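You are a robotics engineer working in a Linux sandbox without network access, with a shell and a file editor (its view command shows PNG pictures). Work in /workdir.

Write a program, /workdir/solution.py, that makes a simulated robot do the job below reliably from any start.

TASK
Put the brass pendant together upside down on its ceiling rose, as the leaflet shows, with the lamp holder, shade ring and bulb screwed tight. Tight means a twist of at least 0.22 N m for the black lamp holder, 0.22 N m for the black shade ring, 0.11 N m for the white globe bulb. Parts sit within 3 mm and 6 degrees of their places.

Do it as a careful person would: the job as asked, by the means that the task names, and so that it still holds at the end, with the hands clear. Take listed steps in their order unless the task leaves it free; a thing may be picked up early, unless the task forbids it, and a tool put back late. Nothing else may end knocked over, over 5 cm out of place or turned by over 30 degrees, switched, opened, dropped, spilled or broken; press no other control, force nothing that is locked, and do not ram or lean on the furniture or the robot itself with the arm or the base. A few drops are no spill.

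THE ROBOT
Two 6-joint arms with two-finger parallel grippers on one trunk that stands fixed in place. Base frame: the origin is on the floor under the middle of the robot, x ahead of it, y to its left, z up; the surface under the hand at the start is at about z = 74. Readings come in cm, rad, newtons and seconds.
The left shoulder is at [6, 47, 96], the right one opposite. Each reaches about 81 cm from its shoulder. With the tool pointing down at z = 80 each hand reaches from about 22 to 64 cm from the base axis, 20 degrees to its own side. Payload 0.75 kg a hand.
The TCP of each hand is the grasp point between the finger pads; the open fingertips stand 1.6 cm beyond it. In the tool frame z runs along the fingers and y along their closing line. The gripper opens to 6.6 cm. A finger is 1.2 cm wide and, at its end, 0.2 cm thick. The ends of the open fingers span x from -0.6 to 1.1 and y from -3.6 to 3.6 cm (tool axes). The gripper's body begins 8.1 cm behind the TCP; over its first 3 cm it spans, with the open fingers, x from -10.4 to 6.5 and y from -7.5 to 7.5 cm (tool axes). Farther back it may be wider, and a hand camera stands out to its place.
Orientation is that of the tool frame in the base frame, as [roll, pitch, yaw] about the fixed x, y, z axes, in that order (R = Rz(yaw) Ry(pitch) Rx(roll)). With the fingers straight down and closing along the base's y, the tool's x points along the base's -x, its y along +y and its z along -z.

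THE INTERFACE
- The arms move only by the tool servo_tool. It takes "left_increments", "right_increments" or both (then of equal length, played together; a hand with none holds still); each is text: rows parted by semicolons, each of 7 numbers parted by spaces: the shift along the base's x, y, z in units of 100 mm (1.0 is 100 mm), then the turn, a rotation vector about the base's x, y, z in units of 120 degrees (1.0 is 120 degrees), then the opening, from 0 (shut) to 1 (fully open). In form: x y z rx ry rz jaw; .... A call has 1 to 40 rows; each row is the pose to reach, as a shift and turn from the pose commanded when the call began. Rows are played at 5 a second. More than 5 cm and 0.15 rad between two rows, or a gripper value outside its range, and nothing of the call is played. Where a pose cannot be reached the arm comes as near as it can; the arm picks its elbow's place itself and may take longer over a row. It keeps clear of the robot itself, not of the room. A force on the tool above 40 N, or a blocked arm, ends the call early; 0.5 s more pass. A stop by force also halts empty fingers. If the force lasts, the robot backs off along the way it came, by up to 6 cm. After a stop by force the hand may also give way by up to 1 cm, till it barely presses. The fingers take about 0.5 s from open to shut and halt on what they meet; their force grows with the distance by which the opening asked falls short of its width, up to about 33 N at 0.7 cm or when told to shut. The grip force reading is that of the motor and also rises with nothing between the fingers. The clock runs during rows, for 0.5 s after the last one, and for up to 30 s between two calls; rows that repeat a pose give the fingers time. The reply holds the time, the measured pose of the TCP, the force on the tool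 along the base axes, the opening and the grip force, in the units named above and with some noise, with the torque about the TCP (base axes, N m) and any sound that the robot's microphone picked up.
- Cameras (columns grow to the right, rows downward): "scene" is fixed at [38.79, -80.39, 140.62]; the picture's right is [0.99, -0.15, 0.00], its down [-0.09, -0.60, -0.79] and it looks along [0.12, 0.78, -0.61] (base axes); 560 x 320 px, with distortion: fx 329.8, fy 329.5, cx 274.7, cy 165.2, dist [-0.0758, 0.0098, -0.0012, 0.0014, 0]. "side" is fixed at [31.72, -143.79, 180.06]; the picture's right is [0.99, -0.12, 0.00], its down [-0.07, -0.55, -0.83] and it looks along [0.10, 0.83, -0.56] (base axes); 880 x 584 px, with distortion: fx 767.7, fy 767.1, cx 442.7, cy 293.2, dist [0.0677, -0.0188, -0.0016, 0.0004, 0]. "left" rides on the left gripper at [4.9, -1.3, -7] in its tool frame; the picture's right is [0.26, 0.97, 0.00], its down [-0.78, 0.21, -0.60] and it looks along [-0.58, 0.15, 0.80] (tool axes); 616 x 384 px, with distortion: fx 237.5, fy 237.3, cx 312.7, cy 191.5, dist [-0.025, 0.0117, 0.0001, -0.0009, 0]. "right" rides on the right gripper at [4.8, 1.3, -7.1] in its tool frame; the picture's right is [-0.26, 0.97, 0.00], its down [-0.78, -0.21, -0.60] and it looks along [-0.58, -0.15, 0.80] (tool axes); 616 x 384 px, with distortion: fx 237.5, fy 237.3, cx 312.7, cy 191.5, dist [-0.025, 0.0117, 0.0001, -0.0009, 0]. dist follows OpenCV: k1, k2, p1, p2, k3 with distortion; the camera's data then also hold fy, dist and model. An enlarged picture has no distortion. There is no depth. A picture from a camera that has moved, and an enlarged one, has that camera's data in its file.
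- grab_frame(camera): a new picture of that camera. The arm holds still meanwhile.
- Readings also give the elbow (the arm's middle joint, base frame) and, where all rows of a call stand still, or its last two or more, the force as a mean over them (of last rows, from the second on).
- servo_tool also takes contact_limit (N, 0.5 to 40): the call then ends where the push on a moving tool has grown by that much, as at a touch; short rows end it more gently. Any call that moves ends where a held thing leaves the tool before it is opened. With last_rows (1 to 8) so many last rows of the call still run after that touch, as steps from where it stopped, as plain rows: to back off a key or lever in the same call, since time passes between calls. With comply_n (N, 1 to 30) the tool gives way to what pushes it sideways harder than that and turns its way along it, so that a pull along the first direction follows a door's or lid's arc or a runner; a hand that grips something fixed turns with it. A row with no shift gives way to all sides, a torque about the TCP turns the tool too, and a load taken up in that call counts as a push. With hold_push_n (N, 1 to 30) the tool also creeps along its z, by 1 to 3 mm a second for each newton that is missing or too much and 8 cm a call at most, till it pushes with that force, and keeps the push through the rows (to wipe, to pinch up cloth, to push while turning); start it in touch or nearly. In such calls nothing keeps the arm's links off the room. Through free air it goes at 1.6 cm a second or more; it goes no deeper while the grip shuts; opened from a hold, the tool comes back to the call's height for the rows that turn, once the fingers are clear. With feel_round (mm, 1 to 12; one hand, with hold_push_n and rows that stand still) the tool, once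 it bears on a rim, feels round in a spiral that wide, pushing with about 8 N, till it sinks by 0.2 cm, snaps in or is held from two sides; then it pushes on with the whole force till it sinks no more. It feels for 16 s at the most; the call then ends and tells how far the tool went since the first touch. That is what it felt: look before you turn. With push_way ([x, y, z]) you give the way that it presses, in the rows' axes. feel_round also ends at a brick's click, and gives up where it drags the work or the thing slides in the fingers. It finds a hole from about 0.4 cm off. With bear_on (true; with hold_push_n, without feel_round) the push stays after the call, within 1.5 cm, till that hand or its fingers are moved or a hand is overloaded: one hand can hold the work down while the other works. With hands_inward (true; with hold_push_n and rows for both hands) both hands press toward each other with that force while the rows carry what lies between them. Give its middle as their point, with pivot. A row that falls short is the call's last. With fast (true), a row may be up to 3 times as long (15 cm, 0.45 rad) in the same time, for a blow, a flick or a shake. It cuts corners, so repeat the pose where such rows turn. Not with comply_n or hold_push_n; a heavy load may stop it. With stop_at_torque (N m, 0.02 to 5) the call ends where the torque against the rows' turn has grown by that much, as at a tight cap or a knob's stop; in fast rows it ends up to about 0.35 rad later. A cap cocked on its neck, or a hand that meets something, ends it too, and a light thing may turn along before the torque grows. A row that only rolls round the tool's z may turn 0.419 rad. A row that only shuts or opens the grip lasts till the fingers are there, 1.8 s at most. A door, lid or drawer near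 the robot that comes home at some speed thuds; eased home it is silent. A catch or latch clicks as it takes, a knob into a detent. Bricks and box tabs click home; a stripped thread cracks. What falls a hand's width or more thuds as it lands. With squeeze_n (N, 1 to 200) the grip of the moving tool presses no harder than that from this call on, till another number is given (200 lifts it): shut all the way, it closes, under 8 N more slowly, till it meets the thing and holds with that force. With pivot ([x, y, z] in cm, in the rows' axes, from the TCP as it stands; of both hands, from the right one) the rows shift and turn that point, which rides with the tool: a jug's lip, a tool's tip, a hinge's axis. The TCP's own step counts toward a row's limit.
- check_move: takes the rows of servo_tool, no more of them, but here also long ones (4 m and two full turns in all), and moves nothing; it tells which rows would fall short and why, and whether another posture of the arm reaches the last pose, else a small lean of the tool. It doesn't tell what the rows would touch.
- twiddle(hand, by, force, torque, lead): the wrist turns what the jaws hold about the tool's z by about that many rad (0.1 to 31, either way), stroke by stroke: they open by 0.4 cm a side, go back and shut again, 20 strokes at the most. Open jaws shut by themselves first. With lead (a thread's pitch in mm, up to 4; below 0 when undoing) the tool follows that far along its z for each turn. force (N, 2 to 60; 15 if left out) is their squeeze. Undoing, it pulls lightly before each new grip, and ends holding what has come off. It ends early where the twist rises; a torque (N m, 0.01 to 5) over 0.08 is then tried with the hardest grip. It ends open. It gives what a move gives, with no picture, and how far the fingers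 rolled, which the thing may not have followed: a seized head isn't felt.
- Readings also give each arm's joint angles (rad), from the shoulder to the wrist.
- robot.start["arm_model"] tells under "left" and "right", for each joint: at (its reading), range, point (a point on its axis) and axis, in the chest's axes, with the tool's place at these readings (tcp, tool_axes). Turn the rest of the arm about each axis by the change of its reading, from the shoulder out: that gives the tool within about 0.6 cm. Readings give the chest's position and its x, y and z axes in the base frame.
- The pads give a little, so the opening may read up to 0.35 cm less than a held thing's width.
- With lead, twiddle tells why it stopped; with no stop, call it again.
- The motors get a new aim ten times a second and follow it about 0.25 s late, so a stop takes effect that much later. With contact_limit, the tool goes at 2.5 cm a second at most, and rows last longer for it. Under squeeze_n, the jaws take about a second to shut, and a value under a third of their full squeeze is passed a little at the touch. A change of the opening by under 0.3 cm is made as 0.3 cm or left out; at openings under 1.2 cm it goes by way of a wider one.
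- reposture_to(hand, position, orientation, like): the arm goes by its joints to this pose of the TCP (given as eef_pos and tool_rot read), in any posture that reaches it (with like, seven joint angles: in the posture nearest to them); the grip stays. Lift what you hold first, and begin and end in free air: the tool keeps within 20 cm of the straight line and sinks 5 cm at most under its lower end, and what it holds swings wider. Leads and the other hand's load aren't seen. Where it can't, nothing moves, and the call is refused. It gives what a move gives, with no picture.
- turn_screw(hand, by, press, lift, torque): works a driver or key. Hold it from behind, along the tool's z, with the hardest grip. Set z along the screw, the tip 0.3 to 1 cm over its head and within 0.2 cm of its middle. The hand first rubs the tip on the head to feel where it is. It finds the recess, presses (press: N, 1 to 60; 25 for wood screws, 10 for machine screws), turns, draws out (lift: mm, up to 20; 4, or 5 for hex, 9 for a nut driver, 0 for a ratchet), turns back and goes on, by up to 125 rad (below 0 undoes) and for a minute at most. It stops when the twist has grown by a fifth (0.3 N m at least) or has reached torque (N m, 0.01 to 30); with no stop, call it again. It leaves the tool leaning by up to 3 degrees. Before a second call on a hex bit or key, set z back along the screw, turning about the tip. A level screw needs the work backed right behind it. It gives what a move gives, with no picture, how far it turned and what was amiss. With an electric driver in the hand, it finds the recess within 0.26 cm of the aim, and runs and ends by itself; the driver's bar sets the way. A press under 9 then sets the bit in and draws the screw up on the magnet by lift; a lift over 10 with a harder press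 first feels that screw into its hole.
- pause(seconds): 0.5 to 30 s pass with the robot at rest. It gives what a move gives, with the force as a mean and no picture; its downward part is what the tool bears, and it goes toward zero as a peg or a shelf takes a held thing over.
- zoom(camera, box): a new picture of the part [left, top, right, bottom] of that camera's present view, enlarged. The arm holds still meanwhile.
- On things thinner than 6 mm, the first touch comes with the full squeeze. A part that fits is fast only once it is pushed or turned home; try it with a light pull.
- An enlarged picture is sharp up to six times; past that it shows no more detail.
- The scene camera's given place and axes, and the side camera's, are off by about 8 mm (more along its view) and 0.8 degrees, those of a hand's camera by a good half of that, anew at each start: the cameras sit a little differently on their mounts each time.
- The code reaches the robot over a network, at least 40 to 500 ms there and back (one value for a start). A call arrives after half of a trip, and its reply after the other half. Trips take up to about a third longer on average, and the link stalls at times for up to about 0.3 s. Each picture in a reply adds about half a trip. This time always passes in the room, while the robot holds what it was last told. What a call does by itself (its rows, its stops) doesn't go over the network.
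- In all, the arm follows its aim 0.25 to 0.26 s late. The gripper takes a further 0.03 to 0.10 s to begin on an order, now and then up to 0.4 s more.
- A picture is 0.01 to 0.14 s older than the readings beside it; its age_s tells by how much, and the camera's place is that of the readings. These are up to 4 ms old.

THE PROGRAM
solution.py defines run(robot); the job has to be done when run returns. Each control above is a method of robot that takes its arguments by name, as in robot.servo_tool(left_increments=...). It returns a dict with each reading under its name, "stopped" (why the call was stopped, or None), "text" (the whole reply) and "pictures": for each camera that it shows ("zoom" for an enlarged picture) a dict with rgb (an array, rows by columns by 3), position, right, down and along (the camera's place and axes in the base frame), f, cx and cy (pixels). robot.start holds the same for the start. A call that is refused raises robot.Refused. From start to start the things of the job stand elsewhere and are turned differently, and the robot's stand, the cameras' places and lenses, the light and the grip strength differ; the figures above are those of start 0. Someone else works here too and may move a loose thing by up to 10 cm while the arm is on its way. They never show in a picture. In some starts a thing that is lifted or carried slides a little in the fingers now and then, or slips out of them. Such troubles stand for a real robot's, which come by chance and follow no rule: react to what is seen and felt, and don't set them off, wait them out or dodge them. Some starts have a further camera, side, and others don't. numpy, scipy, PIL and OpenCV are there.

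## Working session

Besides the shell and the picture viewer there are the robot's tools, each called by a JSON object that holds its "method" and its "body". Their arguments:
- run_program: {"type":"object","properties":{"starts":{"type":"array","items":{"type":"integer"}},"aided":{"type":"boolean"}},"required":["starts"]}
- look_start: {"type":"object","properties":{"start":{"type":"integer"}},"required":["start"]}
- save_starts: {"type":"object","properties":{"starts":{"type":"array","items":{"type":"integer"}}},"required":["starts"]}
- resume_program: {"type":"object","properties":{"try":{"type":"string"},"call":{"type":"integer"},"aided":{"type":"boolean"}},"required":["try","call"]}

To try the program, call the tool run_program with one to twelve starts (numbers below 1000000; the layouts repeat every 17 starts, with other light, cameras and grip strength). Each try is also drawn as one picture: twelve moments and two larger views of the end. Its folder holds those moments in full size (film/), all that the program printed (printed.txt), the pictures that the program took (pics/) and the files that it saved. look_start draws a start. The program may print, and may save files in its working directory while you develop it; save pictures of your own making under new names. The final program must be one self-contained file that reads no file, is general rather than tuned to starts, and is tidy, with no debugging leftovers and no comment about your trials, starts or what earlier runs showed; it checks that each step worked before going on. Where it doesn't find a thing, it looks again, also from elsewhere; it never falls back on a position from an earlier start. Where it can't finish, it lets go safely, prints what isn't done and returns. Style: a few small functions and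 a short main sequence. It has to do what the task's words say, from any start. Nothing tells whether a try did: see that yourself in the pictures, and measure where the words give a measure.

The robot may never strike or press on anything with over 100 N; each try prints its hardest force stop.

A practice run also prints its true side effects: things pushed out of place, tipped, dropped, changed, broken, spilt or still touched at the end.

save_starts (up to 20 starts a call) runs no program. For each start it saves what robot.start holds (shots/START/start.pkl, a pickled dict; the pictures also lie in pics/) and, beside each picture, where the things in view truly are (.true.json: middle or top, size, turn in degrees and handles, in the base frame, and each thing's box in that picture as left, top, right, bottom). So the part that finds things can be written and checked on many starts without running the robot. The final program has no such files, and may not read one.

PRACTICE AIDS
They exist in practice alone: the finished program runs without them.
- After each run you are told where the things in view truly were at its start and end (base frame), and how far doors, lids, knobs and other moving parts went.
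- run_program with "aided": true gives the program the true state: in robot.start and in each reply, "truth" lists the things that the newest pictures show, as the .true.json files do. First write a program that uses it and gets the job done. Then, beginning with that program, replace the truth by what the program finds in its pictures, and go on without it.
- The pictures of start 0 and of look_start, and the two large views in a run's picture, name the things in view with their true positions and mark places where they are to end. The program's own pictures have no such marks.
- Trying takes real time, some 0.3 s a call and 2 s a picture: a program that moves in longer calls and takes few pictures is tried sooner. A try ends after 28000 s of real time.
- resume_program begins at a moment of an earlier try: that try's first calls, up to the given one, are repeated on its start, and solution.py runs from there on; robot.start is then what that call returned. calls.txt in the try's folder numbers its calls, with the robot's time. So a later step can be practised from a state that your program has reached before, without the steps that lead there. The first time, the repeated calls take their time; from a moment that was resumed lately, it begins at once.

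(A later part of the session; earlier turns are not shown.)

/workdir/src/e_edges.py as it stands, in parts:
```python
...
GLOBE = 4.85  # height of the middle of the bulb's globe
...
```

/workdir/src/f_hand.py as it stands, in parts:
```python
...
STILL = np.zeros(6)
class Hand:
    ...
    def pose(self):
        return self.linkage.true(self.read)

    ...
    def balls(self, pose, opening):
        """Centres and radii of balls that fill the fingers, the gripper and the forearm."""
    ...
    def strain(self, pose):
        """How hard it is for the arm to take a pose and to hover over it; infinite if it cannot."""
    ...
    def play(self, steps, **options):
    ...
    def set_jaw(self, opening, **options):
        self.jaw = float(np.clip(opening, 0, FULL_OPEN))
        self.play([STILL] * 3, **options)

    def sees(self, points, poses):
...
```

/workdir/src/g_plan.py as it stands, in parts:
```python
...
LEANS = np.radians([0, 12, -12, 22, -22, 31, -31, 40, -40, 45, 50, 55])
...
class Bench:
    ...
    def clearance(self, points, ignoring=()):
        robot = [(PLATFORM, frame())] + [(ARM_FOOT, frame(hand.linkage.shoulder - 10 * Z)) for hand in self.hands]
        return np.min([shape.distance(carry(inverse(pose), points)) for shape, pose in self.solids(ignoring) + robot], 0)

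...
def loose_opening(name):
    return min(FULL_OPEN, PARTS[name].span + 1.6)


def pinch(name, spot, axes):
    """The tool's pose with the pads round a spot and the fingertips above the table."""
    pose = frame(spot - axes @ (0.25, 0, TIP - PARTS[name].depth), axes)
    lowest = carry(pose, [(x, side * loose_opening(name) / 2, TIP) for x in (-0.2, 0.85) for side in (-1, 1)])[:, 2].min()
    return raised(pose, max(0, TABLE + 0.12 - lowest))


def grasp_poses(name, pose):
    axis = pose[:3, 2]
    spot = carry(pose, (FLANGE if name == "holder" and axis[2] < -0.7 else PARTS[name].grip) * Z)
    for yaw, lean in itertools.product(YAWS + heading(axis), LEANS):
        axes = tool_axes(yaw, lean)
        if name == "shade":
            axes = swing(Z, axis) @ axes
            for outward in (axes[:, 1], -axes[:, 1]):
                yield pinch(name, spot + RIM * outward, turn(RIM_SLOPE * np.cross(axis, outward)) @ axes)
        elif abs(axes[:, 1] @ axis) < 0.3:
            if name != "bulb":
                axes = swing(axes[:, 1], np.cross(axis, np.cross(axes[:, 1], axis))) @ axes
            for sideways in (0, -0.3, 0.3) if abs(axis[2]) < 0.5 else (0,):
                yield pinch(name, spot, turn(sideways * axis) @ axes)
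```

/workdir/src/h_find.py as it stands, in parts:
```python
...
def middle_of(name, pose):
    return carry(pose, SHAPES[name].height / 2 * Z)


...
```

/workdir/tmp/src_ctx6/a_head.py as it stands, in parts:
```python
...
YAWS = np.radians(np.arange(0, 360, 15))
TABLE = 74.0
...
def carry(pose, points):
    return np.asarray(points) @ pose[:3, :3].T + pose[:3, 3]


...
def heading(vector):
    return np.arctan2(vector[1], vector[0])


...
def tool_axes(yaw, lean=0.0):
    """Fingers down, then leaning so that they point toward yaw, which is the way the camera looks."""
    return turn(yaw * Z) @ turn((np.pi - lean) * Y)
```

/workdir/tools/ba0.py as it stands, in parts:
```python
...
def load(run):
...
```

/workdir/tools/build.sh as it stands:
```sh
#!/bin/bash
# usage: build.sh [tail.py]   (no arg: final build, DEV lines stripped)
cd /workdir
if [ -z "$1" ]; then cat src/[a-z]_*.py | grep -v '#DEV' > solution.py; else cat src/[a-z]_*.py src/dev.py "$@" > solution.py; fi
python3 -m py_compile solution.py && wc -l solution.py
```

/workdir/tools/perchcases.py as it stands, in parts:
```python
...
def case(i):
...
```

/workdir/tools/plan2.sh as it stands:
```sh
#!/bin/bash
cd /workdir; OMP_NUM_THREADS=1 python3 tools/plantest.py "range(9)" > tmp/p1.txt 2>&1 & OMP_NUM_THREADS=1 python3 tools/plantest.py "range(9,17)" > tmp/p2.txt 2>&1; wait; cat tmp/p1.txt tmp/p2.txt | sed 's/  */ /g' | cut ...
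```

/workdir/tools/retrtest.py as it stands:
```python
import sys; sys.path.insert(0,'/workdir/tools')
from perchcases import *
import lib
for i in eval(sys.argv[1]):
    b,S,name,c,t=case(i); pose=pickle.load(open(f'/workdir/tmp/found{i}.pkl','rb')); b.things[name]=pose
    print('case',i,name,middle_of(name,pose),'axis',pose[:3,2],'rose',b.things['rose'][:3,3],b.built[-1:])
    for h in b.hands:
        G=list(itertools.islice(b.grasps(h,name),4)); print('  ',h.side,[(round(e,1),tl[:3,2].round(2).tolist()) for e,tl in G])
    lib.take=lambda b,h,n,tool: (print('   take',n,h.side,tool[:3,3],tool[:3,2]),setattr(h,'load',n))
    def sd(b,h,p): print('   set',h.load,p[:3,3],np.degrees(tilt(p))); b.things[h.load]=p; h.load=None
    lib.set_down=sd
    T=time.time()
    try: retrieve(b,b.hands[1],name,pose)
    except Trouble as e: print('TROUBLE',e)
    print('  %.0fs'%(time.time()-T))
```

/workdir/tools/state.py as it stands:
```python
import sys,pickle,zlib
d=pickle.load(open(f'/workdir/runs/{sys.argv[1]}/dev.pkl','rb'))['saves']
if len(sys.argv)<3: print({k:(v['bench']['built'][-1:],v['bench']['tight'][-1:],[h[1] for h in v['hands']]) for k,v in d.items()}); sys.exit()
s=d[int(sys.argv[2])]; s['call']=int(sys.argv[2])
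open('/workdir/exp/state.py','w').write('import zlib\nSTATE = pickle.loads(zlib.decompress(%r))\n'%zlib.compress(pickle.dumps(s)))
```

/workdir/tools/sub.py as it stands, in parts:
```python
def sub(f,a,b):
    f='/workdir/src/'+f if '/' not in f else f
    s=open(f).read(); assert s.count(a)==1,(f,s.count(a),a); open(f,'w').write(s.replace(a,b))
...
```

```bash
cd /workdir && cat > tmp/t11.py <<'E'
import sys; sys.path.insert(0,'/workdir/tools')
from perchcases import *
b,S,name,c,t=case(11); pose=pickle.load(open(f'/workdir/tmp/found11.pkl','rb')); b.things[name]=pose
axis=pose[:3,2]; spot=carry(pose,GLOBE*Z); print(spot, b.clearance(spot,[name]), b.clearance(middle_of(name,pose),[name]))
for h in b.hands:
  R=[]
  for yaw,lean in itertools.product(YAWS+heading(axis),LEANS):
    A=tool_axes(yaw,lean); tool=pinch(name,spot+.25*Z,A); ce,r=h.balls(tool,loose_opening(name)); bulk=r>1
    sp=(b.clearance(ce+np.arange(0,15,2.5)[:,None,None]*Z,[name])-r-.5*bulk).min()
    if h.strain(tool)<np.inf: R.append((round(abs(A[:,1]@axis),2),round(sp,2),round(np.degrees(yaw)),round(np.degrees(lean))))
  print(h.side,[r for r in sorted(R) if r[1]>0][:25])
E
python3 tmp/t11.py | sed 's/np.float64//g'
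```

```text
[ 35.27 -14.12  88.96] 2.037519693374634 1.8996896743774414
left [((0.39), (0.27), -36, 40), ((0.39), (0.27), -36, 50), ((0.39), (0.35), -36, 45), ((0.56), (0.21), -21, 50)]
right [((0.39), (0.21), 144, -31), ((0.39), (0.21), 144, -22), ((0.39), (0.22), 144, 22), ((0.39), (0.27), -36, 31), ((0.39), (0.27), -36, 40), ((0.39), (0.27), -36, 50), ((0.39), (0.27), 144, -12), ((0.39), (0.27), 144, 0), ((0.39), (0.29), -36, 22), ((0.39), (0.35), -36, 12), ((0.39), (0.35), -36, 45), ((0.39), (0.35), 144, 12), ((0.39), (0.36), -36, -12), ((0.39), (0.41), -36, 0), ((0.56), (0.17), 159, -12), ((0.56), (0.18), 159, 22), ((0.56), (0.21), -21, 22), ((0.56), (0.21), -21, 31), ((0.56), (0.21), -21, 40), ((0.56), (0.21), -21, 50), ((0.56), (0.21), 159, -31), ((0.56), (0.21), 159, -22), ((0.56), (0.27), -21, 45), ((0.56), (0.27), 159, 0), ((0.56), (0.27), 159, 12)]
```

```bash
cd /workdir && cat tools/sub.py && python3 - <<'E'
import sys; sys.path.insert(0,'tools')
from sub import *
sub('src/g_plan.py','''    for yaw, lean in itertools.product(YAWS + heading(axis), LEANS):
''','''    skew = 0.5 if name == "bulb" and spot[2] > TABLE + 4 else 0.3
    for yaw, lean in itertools.product(YAWS + heading(axis), LEANS):
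''')
sub('src/g_plan.py','elif abs(axes[:, 1] @ axis) < 0.3:','elif abs(axes[:, 1] @ axis) < skew:')
E
timeout 500 python3 tools/retrtest.py "[0,1,4,5,7,8,10,11,12,14]"
```

```text
def sub(f,a,b):
    f='/workdir/src/'+f if '/' not in f else f
    s=open(f).read(); assert s.count(a)==1,(f,s.count(a),a); open(f,'w').write(s.replace(a,b))
def redef(f,start,end,new):
    f='/workdir/src/'+f if '/' not in f else f
    s=open(f).read(); a=s.index(start); b=s.index(end,a+1) if end else len(s); open(f,'w').write(s[:a]+new+s[b:])
case 0 collar [ 45.51 -12.84  76.58] axis [ 0.01 -0.04  1.  ] rose [ 39.28 -18.34  74.02] []
   left []
   right [(np.float64(4.6), [-0.02, 0.0, -1.0]), (np.float64(5.4), [-0.01, -0.21, -0.98]), (np.float64(5.9), [-0.01, -0.21, -0.98]), (np.float64(8.7), [-0.0, -0.37, -0.93])]
  handy right 0.0 0.22677366774853122 [29.2 -1.8 74. ]
   take collar right [ 45.59 -12.59  77.78] [-0.02  0.   -1.  ]
   set collar [29.2 -1.8 74. ] 1.4787793334710982e-06
  0s
case 1 sleeve [ 31.43 -10.46  77.67] axis [0.07 0.01 1.  ] rose [ 39.29 -18.35  74.02] ['collar']
   left [(np.float64(0.8), [0.1, -0.37, -0.92]), (np.float64(1.1), [0.2, -0.32, -0.93]), (np.float64(1.2), [0.17, -0.49, -0.86]), (np.float64(1.3), [0.03, -0.52, -0.85])]
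   right [(np.float64(0.0), [-0.02, 0.03, -1.0]), (np.float64(0.0), [-0.06, 0.02, -1.0]), (np.float64(0.1), [-0.03, -0.04, -1.0]), (np.float64(0.2), [-0.16, -0.14, -0.98])]
  handy right 0.0 0.003600461718045531 [29.2 -3.  74. ]
   take sleeve right [ 31.64 -10.27  79.22] [-0.04  0.03 -1.  ]
   set sleeve [29.2 -3.  74. ] 2.091309789151873e-06
  0s
case 4 collar [ 49.11 -13.29  76.59] axis [0.06 0.02 1.  ] rose [ 50.2  -21.41  74.01] []
   left [(np.float64(10.0), [0.56, -0.6, -0.57])]
   right [(np.float64(4.7), [0.23, -0.3, -0.93]), (np.float64(4.7), [-0.03, -0.04, -1.0]), (np.float64(5.0), [0.11, -0.18, -0.98]), (np.float64(5.0), [0.16, -0.14, -0.98])]
  handy right 0.0 0.2433436651909528 [34.  -7.8 74. ]
   take collar right [ 49.31 -13.42  77.79] [-0.03 -0.04 -1.  ]
   set collar [34.  -7.8 74. ] 1.4787793334710982e-06
  0s
case 5 sleeve [ 49.81 -16.9   79.75] axis [ 0.01 -0.01  1.  ] rose [ 50.18 -21.38  74.  ] ['collar']
   left []
   right [(np.float64(0.1), [-0.01, -0.0, -1.0]), (np.float64(0.3), [0.13, -0.16, -0.98]), (np.float64(0.6), [0.08, -0.19, -0.98]), (np.float64(0.8), [0.23, -0.29, -0.93])]
  handy right 0.0 0.060676582455587456 [35.2 -6.6 74. ]
   take sleeve right [ 49.78 -16.65  81.05] [-0.01 -0.   -1.  ]
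   set sleeve [35.2 -6.6 74. ] 8.537736462515939e-07
  0s
case 7 shade [ 62.94 -19.77  77.1 ] axis [0.23 0.01 0.97] rose [ 50.15 -21.4   74.  ] ['holder']
   left []
   right [(np.float64(0.3), [0.11, 0.18, -0.98]), (np.float64(0.4), [0.22, 0.2, -0.95]), (np.float64(0.7), [0.36, 0.15, -0.92]), (np.float64(1.2), [-0.07, 0.28, -0.96])]
  handy right 0.0 1.3001999506069395 [ 55.6 -46.2  74. ]
   take shade right [ 59.72 -27.21  80.02] [ 0.11  0.18 -0.98]
   set shade [ 55.6 -46.2  74. ] 0.0
  0s
case 8 washer [ 46.38 -23.94  87.59] axis [0.26 0.16 0.95] rose [ 50.17 -21.51  74.  ] ['shade']
   left []
   right [(np.float64(5.2), [-0.18, -0.11, -0.98]), (np.float64(5.7), [-0.32, -0.2, -0.93])]
  handy right 0.0 0.27139736973906686 [ 34. -33.  74.]
   take washer right [ 46.83 -23.66  89.06] [-0.18 -0.11 -0.98]
   set washer [ 34. -33.  74.] 0.0
  0s
case 10 ring [ 50.16 -21.4   87.84] axis [0.01 0.01 1.  ] rose [ 50.08 -21.57  74.  ] ['washer']
   left []
   right [(np.float64(1.7), [-0.01, 0.0, -1.0]), (np.float64(2.1), [0.12, 0.17, -0.98]), (np.float64(2.3), [0.12, -0.17, -0.98]), (np.float64(2.7), [0.13, 0.35, -0.93])]
  handy right 180.0 103.54031646573561 [34.  -5.4 75.2]
   take ring right [ 50.19 -21.16  89.19] [-0.01  0.   -1.  ]
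   set ring [34.  -5.4 75.2] 180.0
  1s
case 11 bulb [ 34.85 -13.18  89.76] axis [ 0.33 -0.72 -0.61] rose [ 30.99 -11.75  74.  ] ['ring']
   left [(np.float64(7.2), [0.57, -0.41, -0.71]), (np.float64(8.1), [0.62, -0.45, -0.64])]
   right [(np.float64(3.7), [0.0, -0.0, -1.0]), (np.float64(4.2), [-0.17, 0.12, -0.98]), (np.float64(4.3), [0.17, -0.12, -0.98]), (np.float64(4.3), [-0.17, 0.12, -0.98])]
  handy right 78.0 5.250217799835597 [ 45.14 -24.74  75.24]
   take bulb right [ 35.55 -14.32  89.65] [-0.17  0.12 -0.98]
   set bulb [ 45.14 -24.74  75.24] 77.99999999999999
  0s
case 12 bulb [ 34.85 -13.16  89.78] axis [ 0.33 -0.72 -0.61] rose [ 31.02 -11.78  74.  ] ['ring']
   left [(np.float64(7.2), [0.58, -0.41, -0.71]), (np.float64(7.7), [0.52, -0.37, -0.77])]
   right [(np.float64(3.7), [0.0, -0.0, -1.0]), (np.float64(3.9), [-0.17, 0.12, -0.98]), (np.float64(4.0), [-0.17, 0.12, -0.98]), (np.float64(4.1), [-0.0, 0.0, -1.0])]
  handy right 78.0 6.642935694281608 [ 43.2  -27.76  75.24]
   take bulb right [ 35.17 -14.01  89.78] [-0.17  0.12 -0.98]
   set bulb [ 43.2  -27.76  75.24] 78.00000000000001
  0s
case 14 washer [ 45.26 -17.73  77.52] axis [ 0.17 -0.48  0.86] rose [ 43.41 -12.34  74.  ] ['shade']
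   left []
   right []
  handy right 0.0 1.2295091832499332 [ 50.8 -36.6  74. ]
   take shade right [ 46.94 -19.92  90.51] [-0.13  0.3  -0.95]
   set shade [ 50.8 -36.6  74. ] 8.537736462515939e-07
  handy right 0.0 0.14831933926507684 [ 36.4 -41.4  74. ]
   take washer right [ 45.55 -18.56  78.75] [-0.17  0.49 -0.86]
   set washer [ 36.4 -41.4  74. ] 0.0
  1s
```

```bash
cd /workdir && python3 tools/state.py 033_start77 && python3 tools/state.py 033_start77 659 && echo "RELOOK = True" >> exp/state.py && tools/build.sh exp/state.py exp/base.py && sed -n '657,661p' runs/033_start77/calls.txt | cut -c1-150; python3 - <<'E'
import pickle
d=pickle.load(open('/workdir/runs/033_start77/dev.pkl','rb'))['saves'][659]
print({k:(v if k!='things' else list(v)) for k,v in d['bench'].items()}, [(h[0],h[1]) for h in d['hands']])
E
```

```text
{99: ([], [], [None, None]), 119: ([], [], [None, 'collar']), 181: ([], [], [None, None]), 223: (['collar'], [], [None, None]), 271: (['sleeve'], [], [None, None]), 303: (['boss'], [], [None, None]), 339: (['holder'], [], [None, None]), 421: (['holder'], ['holder'], [None, None]), 462: (['shade'], ['holder'], [None, None]), 502: (['washer'], ['holder'], [None, None]), 542: (['ring'], ['holder'], [None, None]), 615: (['ring'], ['ring'], [None, None]), 659: (['ring'], ['ring'], [None, None]), 707: (['ring'], ['ring'], [None, None]), 711: (['ring'], ['ring'], [None, None]), 762: (['ring'], ['ring'], [None, None]), 766: (['ring'], ['ring'], [None, None]), 815: (['ring'], ['ring'], [None, None]), 819: (['ring'], ['ring'], [None, None]), 823: (['ring'], ['ring'], [None, None])}
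1863 solution.py
657 1090.7 s servo_tool
658 1092.3 s servo_tool
659 1092.6 s zoom
660 1097.8 s servo_tool
661 1098.8 s servo_tool
{'things': ['leaflet', 'shade', 'block', 'rose', 'boss', 'bulb', 'washer', 'ring', 'sleeve', 'collar', 'holder'], 'built': ['collar', 'sleeve', 'boss', 'holder', 'shade', 'washer', 'ring'], 'turned': {'holder': np.float64(26.213352587475327), 'ring': np.float64(19.266408603631582), 'bulb': 0.0}, 'tight': ['holder', 'ring'], 'proud': {'holder': 0, 'ring': 0, 'bulb': 1.1}, 'mapped': True} [(6.1, None), (6.6, None)]
```

{"method": "resume_program", "body": {"try": "033_start77", "call": 659, "aided": true}}

```text
start 77: the program ran to its end; ended at 1472 s after 196 calls; force stops 0; side effects: none; picture: runs/034_start77/film.png
truly, at the start (base frame, cm): pendant ceiling rose middle [48.8, -7.2, 80.0], turned -170.0 degrees; small brass collar middle [30.7, 4.7, 74.8], turned 144.0 degrees; walnut sleeve middle [52.2, 9.0, 76.0], turned 69.0 degrees; wide brass boss middle [52.9, 19.4, 74.8], turned 136.0 degrees; brass dome shade middle [50.1, -31.0, 76.1], turned 162.0 degrees; red heat washer middle [32.9, -6.3, 74.4], turned 73.0 degrees; black lamp holder middle [58.8, 32.7, 76.3], turned 62.0 degrees; black shade ring middle [34.0, -25.1, 74.6], turned -177.0 degrees; white globe bulb middle [33.6, 19.3, 76.0], turned -24.0 degrees; bulb block middle [47.0, 31.0, 75.0], turned -90.0 degrees
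truly, at the end (base frame, cm): pendant ceiling rose middle [31.2, -11.4, 80.0], turned -173.0 degrees; small brass collar middle [31.3, -11.4, 78.6], turned 136.0 degrees; walnut sleeve middle [31.2, -11.3, 81.4], turned 42.0 degrees; wide brass boss middle [31.3, -11.3, 84.2], turned 100.0 degrees; brass dome shade middle [31.1, -11.5, 88.3], turned -171.0 degrees; red heat washer middle [31.2, -11.5, 86.9], turned 144.0 degrees; black lamp holder middle [31.2, -11.4, 87.3], turned -50.0 degrees; black shade ring middle [31.2, -11.4, 87.9], turned -135.0 degrees; white globe bulb middle [31.2, -11.4, 91.4], turned 153.0 degrees; bulb block middle [47.0, 31.0, 75.0], turned -90.0 degrees
The pendant is built and screwed tight.
```

```bash
cd /workdir; grep -v "route\|lower" runs/034_start77/log.txt | grep -v "^\[.*\]   > " | cut -c1-190 | sed -n 12,60p; python3 tools/state.py 033_start85 533 && echo "RELOOK = True" >> exp/state.py && tools/build.sh exp/state.py exp/base.py
```

```text
[713 1213s]   seated bulb 0.256 0.455 [-0.08  0.07  0.04] 0.297
[713 1213s]     vs truth bulb [-3.94  1.37  2.94] tilt 0.3/128
[714 1213s]   perched bulb 0.123
[714 1213s]     vs truth bulb [ 0.08 -0.18  0.13] tilt 127.5/128
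[714 1213s]   handy right 78.0 5.242 [ 45.12 -24.74  75.24]
[714 1213s] TAKE bulb right [ 35.6  -14.31  89.62] z [-0.17  0.12 -0.98] x [-0.8   0.56  0.21]
[718 1250s]     vs truth bulb [ 0.11 -0.12  0.21] tilt 127.5/128
[729 1266s]     vs truth bulb [ 0.17 -0.11  0.23] tilt 129.7/129
[729 1266s]   hold [ 3.95  1.75 -1.68] [-52.89 -21.46] 4.17
[734 1278s]     vs truth bulb [ 0.21 -0.19  0.13] tilt 77.9/77
[734 1278s]   hold [ 3.97  1.82 -1.56] [-52.83 -21.73] 4.13
[746 1293s]     vs truth bulb [ 0.26 -0.21  0.05] tilt 78.0/78
[746 1293s] SAVED
[746 1293s] FETCH bulb 5.084
[746 1293s] TAKE bulb right [ 43.85 -29.97  76.54] z [ 0.11  0.63 -0.77] x [0.14 0.75 0.64]
[751 1305s]     vs truth bulb [ 0.28 -0.17  0.1 ] tilt 78.0/78
[761 1319s]     vs truth bulb [ 0.3  -0.18  0.15] tilt 78.4/77
[761 1319s]   hold [3.17 0.05 4.27] [-38.77  -0.33] 4.29
[761 1319s] MOUNT bulb
[761 1319s]   lookout [-5.   1.   2.5]
[766 1333s]     vs truth bulb [ 0.06 -0.16  0.11] tilt 3.1/3
[766 1333s]   hold [3.26 0.28 4.18] [-38.4   -3.29] 4.25
[767 1333s]     vs truth rose [ 0.18 -0.12  0.09] tilt 0.0/0
[768 1333s]     vs truth rose [ 0.21 -0.07  0.07] tilt 0.0/0
[784 1353s]     vs truth bulb [ 0.18 -0.13  0.08] tilt 1.7/0
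[784 1353s]   hold [3.37 0.31 4.05] [-40.5   -3.86] 4.25
[784 1353s]   depth [-0.   -0.03 -0.59] [-6.0, -8.1, 12.9] bulb [31.2, -11.4, 92.5] yaw 154.0 tilt 0 | rose [31.2, -11.4, 80.0] yaw -173.0 tilt 0
[784 1353s]   down [ 0.07  0.06 -0.07] [-6.0, -8.1, 12.9] bulb [31.2, -11.4, 92.5] yaw 154.0 tilt 0 | rose [31.2, -11.4, 80.0] yaw -173.0 tilt 0
[788 1359s]   seated bulb 0.755 0.994 [0.06 0.03 0.01] 0.577
[788 1359s]     vs truth bulb [ 0.18 -0.11  0.04] tilt 0.6/0
[788 1359s] SAVED
[791 1363s]   seated bulb 0.861 1.0 [-0.01 -0.01  0.12] 0.046
[791 1363s]     vs truth bulb [ 0.1  -0.18  0.14] tilt 0.0/0
[801 1374s]   seated bulb 0.732 1.0 [ 0.11 -0.02  0.07] 0.493
[801 1374s]     vs truth bulb [ 0.18 -0.2   0.09] tilt 0.5/0
[802 1376s]   regrip [ 0.02 -0.02  0.14] [0.27 0.16] 0
[804 1385s]   stroke 4.991 0.023 [ 31.32 -11.53  94.64] bulb [31.2, -11.4, 92.2] yaw -129.0 tilt 0 | rose [31.2, -11.4, 80.0] yaw -173.0 tilt 0
[808 1391s]   seated bulb 0.804 1.0 [-0.01  0.01 -0.03] 0.505
[808 1391s]     vs truth bulb [ 0.17 -0.2   0.11] tilt 0.5/0
[812 1396s]   regrip [-0.02 -0.08  0.15] [0.18 0.3 ] 3
[814 1404s]   stroke 9.972 0.02 [ 31.32 -11.57  94.44] bulb [31.2, -11.4, 91.9] yaw -52.0 tilt 0 | rose [31.2, -11.4, 80.0] yaw -173.0 tilt 0
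[818 1410s]   seated bulb 0.795 1.0 [-0.01 -0.03 -0.11] 0.366
[818 1410s]     vs truth bulb [ 0.17 -0.23  0.11] tilt 0.4/0
[822 1416s]   regrip [-0.06  0.05  0.06] [0.21 0.14] 3
[824 1424s]   stroke 14.965 0.003 [ 31.32 -11.54  94.04] bulb [31.2, -11.4, 91.6] yaw 24.0 tilt 0 | rose [31.2, -11.4, 80.0] yaw -173.0 tilt 0
[828 1430s]   seated bulb 0.801 1.0 [-0.01  0.01 -0.11] 0.262
[828 1430s]     vs truth bulb [ 0.16 -0.21  0.12] tilt 0.3/0
[832 1435s]   regrip [-0.05  0.02 -0.05] [-0.11  0.03] 3
[834 1443s]   stroke 18.885 -0.109 [ 31.34 -11.56  93.67] bulb [31.2, -11.4, 91.4] yaw 166.0 tilt 0 | rose [31.2, -11.4, 80.0] yaw -173.0 tilt 0
1863 solution.py
```

View /workdir/runs/034_start77/film.png

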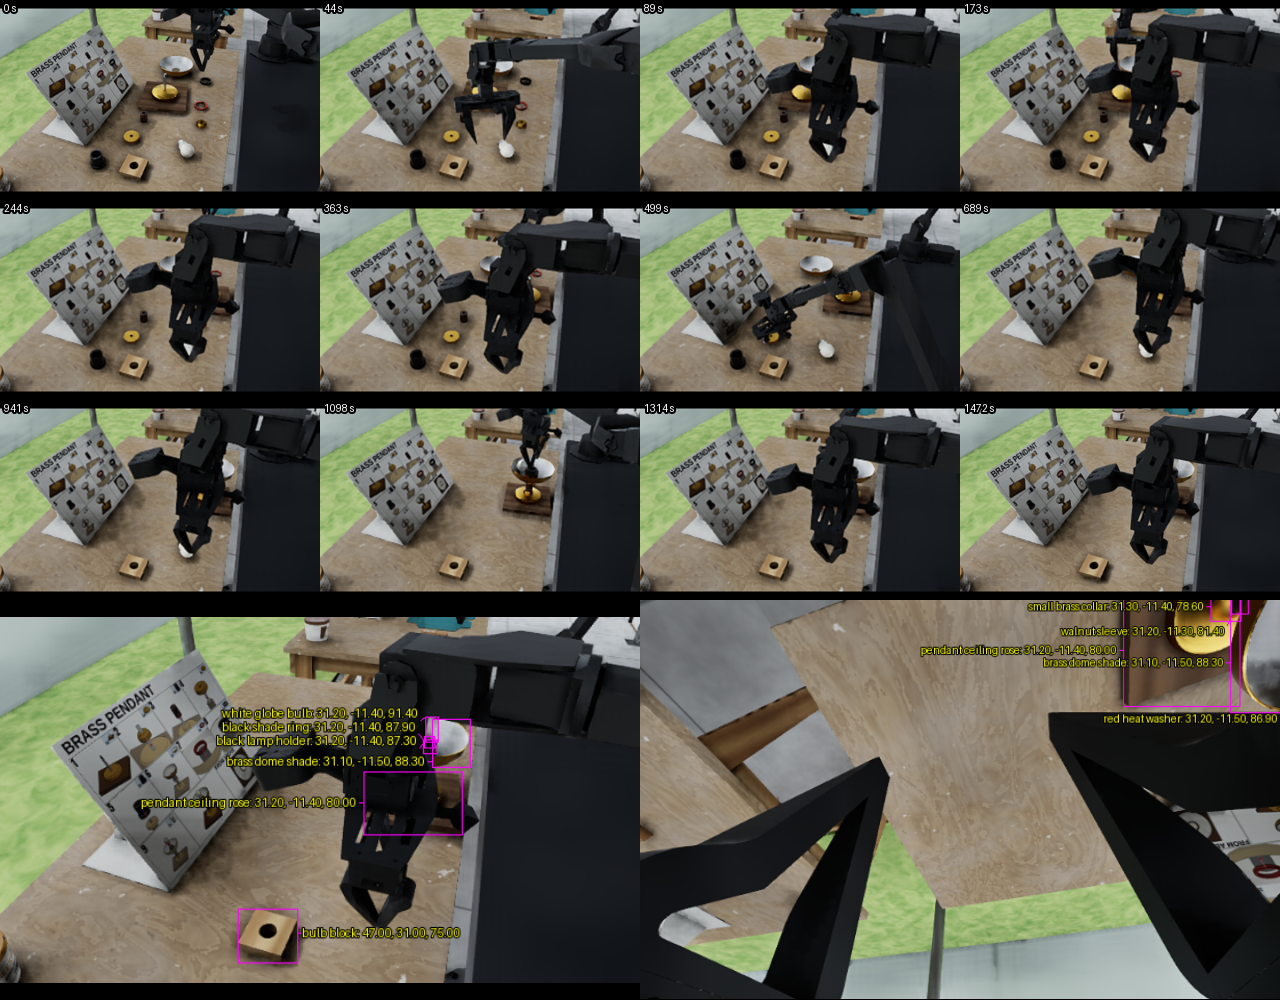

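{"method": "resume_program", "body": {"try": "033_start85", "call": 533, "aided": true}}

```text
start 85: the program ran to its end; ended at 1421 s after 417 calls; force stops 1, the hardest at 42 N; side effects: none; picture: runs/035_start85/film.png
truly, at the start (base frame, cm): pendant ceiling rose middle [49.1, -4.7, 80.0], turned -101.0 degrees; small brass collar middle [43.0, 29.5, 74.8], turned -169.0 degrees; walnut sleeve middle [53.5, 38.1, 76.0], turned 104.0 degrees; wide brass boss middle [30.4, 1.9, 74.8], turned -114.0 degrees; brass dome shade middle [54.3, -35.0, 76.1], turned -168.0 degrees; red heat washer middle [33.2, -22.5, 74.4], turned -59.0 degrees; black lamp holder middle [45.4, 12.5, 76.3], turned -36.0 degrees; black shade ring middle [35.1, -31.6, 74.6], turned -104.0 degrees; white globe bulb middle [36.1, 19.0, 76.0], turned 86.0 degrees; bulb block middle [52.0, 26.0, 75.0], turned -90.0 degrees
truly, at the end (base frame, cm): pendant ceiling rose middle [43.4, -12.5, 80.0], turned -104.0 degrees; small brass collar middle [43.4, -12.6, 78.6], turned 102.0 degrees; walnut sleeve middle [43.3, -12.5, 81.4], turned 6.0 degrees; wide brass boss middle [43.4, -12.6, 84.2], turned -173.0 degrees; brass dome shade middle [43.5, -12.4, 88.3], turned -161.0 degrees; red heat washer middle [43.4, -12.6, 86.9], turned 44.0 degrees; black lamp holder middle [43.4, -12.5, 87.3], turned -54.0 degrees; black shade ring middle [43.4, -12.5, 87.9], turned -161.0 degrees; white globe bulb middle [43.4, -12.5, 91.4], turned -162.0 degrees; bulb block middle [52.0, 26.0, 75.0], turned -90.0 degrees
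The pendant is built and screwed tight.
```

```bash
cd /workdir; grep -n "STOP\|TAKE\|TROUBLE\|MOUNT\|tight\|perched" runs/035_start85/log.txt | cut -c1-260; N=$(grep -n "STOP" runs/035_start85/log.txt | grep -i force | head -1 | cut -d: -f1); sed -n "$((N-6)),$((N+6))p" runs/035_start85/log.txt | cut -c1-330
```

```text
16:[588 887s]   perched washer 0.211
19:[588 887s] TAKE shade right [ 47.86 -19.36  90.51] z [-0.17  0.28 -0.95] x [-0.86 -0.51 -0.  ]
32:[624 954s] TAKE washer right [ 45.56 -18.49  78.9 ] z [-0.1   0.42 -0.9 ] x [-0.66  0.65  0.38]
43:[653 997s]   > servo_tool right {} STOP:stopped in row 1 (right hand): the force on the tool passed its limit at 42 N (the readings are from after the stop); the commanded pose is now the measured one ['stops so far: 1, the hardest at 42 N'] [36.74, -41.54,
48:[655 998s] TAKE shade right [ 53.79 -44.31  78.16] z [-0.11  0.31 -0.95] x [-0.95 -0.32  0.  ]
66:[670 1020s] MOUNT shade
109:[700 1059s] TAKE washer right [ 36.8  -41.36  75.72] z [-0.  0. -1.] x [-0.98 -0.2  -0.  ]
126:[714 1078s] MOUNT washer
160:[738 1107s] TAKE ring right [ 35.18 -31.35  75.78] z [-0.  0. -1.] x [-0.9  -0.43 -0.  ]
177:[752 1126s] MOUNT ring
266:[819 1232s]   > servo_tool right {'stop_at_torque': 0.1} STOP:stopped in row 19 (right hand): the torque grew by the amount asked; the commanded pose is now the measured one ['stops so far: 1, the hardest at 42 N'] [43.33, -12.04, 89.33] F [1.7, 1.6, 2.3] 
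286:[835 1248s]   tight [0.2, 0.25, 0.3, 0.33, 0.42, 0.4] [ 43.31 -12.4   89.32] [0.6, -0.8, 11.6] ring [43.4, -12.6, 87.9] yaw -161.0 tilt 0 | holder [43.4, -12.6, 87.3] yaw -53.0 tilt 0 | rose [43.4, -12.6, 80.0] yaw -103.0 tilt 0
294:[839 1252s] TAKE bulb left [34.33 18.91 76.55] z [ 0.49  0.16 -0.86] x [0.81 0.27 0.52]
315:[856 1278s] MOUNT bulb
411:[928 1396s]   > servo_tool right {'stop_at_torque': 0.1} STOP:stopped in row 18 (right hand): the torque grew by the amount asked; the commanded pose is now the measured one ['stops so far: 1, the hardest at 42 N'] [43.37, -12.08, 93.65] F [-2.1, -1.3, 0.0
430:[943 1411s]   tight [0.14, 0.15, 0.19, 0.18, 0.26] [ 43.28 -12.34  93.5 ] [3.5, 3.2, 7.7] bulb [43.4, -12.5, 91.4] yaw -162.0 tilt 0 | holder [43.4, -12.5, 87.3] yaw -54.0 tilt 0 | rose [43.4, -12.5, 80.0] yaw -104.0 tilt 0
[640 979s]     vs truth washer [-0.06  0.15 -0.04] tilt 30.5/32
[640 979s]   hold [ 0.22 -0.    1.61] [-4.67 -1.02] 5.3
[640 979s]    route [np.float64(6.2)]
[644 987s]     vs truth washer [-0.04  0.16 -0.  ] tilt 0.3/0
[644 987s]   hold [0.22 0.03 1.55] [-5.6  -1.54] 5.3
[652 996s]    lower [-0.07 -0.09 -0.31] [-0.31  0.3  -0.41] [2.34 1.94 1.58 1.11 0.75 0.38 0.32 0.31] 28.7
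[653 997s]   > servo_tool right {} STOP:stopped in row 1 (right hand): the force on the tool passed its limit at 42 N (the readings are from after the stop); the commanded pose is now the measured one ['stops so far: 1, the hardest at 42 N'] [36.74, -41.54, 75.77] F [-2.0, -1.5, 2.5] M [0.12, -0.09, 0.08] open 6.58 0.0
[654 998s]   > servo_tool right {}  ['stops so far: 1, the hardest at 42 N'] [36.27, -41.71, 79.25] F [-0.9, -0.2, -4.3] M [0.0, -0.13, 0.06] open 6.58 0.0
[655 998s]     vs truth washer [ 0.05  0.2  -0.04] tilt 0.0/0
[655 998s] SAVED
[655 998s] FETCH shade 1.19
[655 998s] TAKE shade right [ 53.79 -44.31  78.16] z [-0.11  0.31 -0.95] x [-0.95 -0.32  0.  ]
[655 998s]    route [np.float64(7.9)]
```

```bash
cd /workdir && python3 - <<'E'
import sys; sys.path.insert(0,'tools')
from sub import *
sub('f_hand.py','''        self.play([STILL] * 3, **options)
''','''        if self.play([STILL] * 3, **options):
            self.play([STILL] * 3)
''')
E
rm -f exp/state.py.bak; tools/build.sh exp/base.py && cp solution.py tmp/sol_036.py && rm -rf tmp/src_ctx8 && cp -r src tmp/src_ctx8 && timeout 550 tools/plan2.sh
```

```text
1861 solution.py
0 track [ 42.4 -11.4 74. ] ['washer']
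 wash:R0 rose:L40 coll:L40 slee:L40 boss:R0 hold:R40 shad:R0 wash:R0 ring:R0 bulb:L-31 6s
1 coll:L40 slee:R22 boss:R22 hold:R40 shad:R0 wash:R0 ring:R0 bulb:L-8 bulb:R-31 5s
2 coll:R12 slee:L22 slee:R0 boss:L45 boss:R0 hold:R0 shad:R0 wash:R0 ring:R0 bulb:L0 bulb:R-33 5s
3 coll:L31 coll:R0 slee:R0 boss:R22 hold:R22 shad:R0 wash:R0 ring:R0 bulb:L0 bulb:R-33 5s
4 coll:L22 coll:R0 slee:R12 boss:L0 boss:R0 hold:R31 shad:R0 wash:R0 ring:R0 bulb:L0 bulb:R-33 6s
5 track [ 41.2 -10.2 74. ] ['washer']
 wash:R0 rose:L31 coll:L31 slee:L31 boss:L31 hold:L31 shad:R0 wash:R0 ring:R0 bulb:L-33 5s
6 rose:R-12 coll:L12 coll:R0 slee:R12 boss:R-31 hold:L0 hold:R0 shad:R0 wash:R-12 ring:R0 bulb:L22 bulb:R-29 7s
7 track [ 42.4 -11.4 74. ] ['washer']
 wash:R0 rose:R22 coll:L0 coll:R12 slee:R31 boss:L40 hold:R40 shad:R0 wash:R0 ring:R0 bulb:L22 bulb:R-31 7s
8 rose:R12 coll:L31 slee:R31 boss:L31 hold:L-31 shad:R0 wash:R-12 ring:R0 bulb:L-33 4s
9 track [40. -9. 74.02] ['washer']
 wash:R0 rose:R12 coll:R12 slee:L31 boss:L31 hold:L31 shad:R0 wash:R0 ring:R0 bulb:L-20 5s
10 track [36.4 -6.6 74.01] ['sleeve']
 slee:R0 rose:L31 coll:L-22 slee:R0 boss:L22 hold:R22 shad:R0 wash:R0 ring:R0 bulb:L-16 5s
11 rose:L22 coll:L22 slee:L12 boss:L-12 hold:L12 shad:R0 wash:R0 ring:R0 bulb:L-40 4s
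12 rose:R0 coll:L-22 slee:L-22 boss:L22 hold:L22 shad:R0 wash:R0 ring:R0 bulb:L-40 4s
13 coll:R22 slee:L12 slee:R0 boss:R22 hold:R12 shad:R0 wash:R0 ring:R-12 bulb:L-16 4s
14 track [35.2 -5.4 74.02] ['sleeve']
 slee:L0 rose:L31 coll:L12 slee:L12 boss:L22 hold:L-22 shad:R0 wash:R-12 ring:R0 bulb:L-40 5s
15 rose:R0 coll:L-22 slee:L22 boss:L-22 hold:L22 shad:R0 wash:R0 ring:R-12 bulb:R-40 4s
16 track [35.2 -5.4 74.01] ['boss', 'washer']
 boss:L0 track [35.2 -5.4 74.01] ['washer']
 wash:R0 rose:R31 coll:L12 slee:L12 boss:R22 hold:L22 shad:R0 wash:R0 ring:R0 bulb:L-31 6s
```

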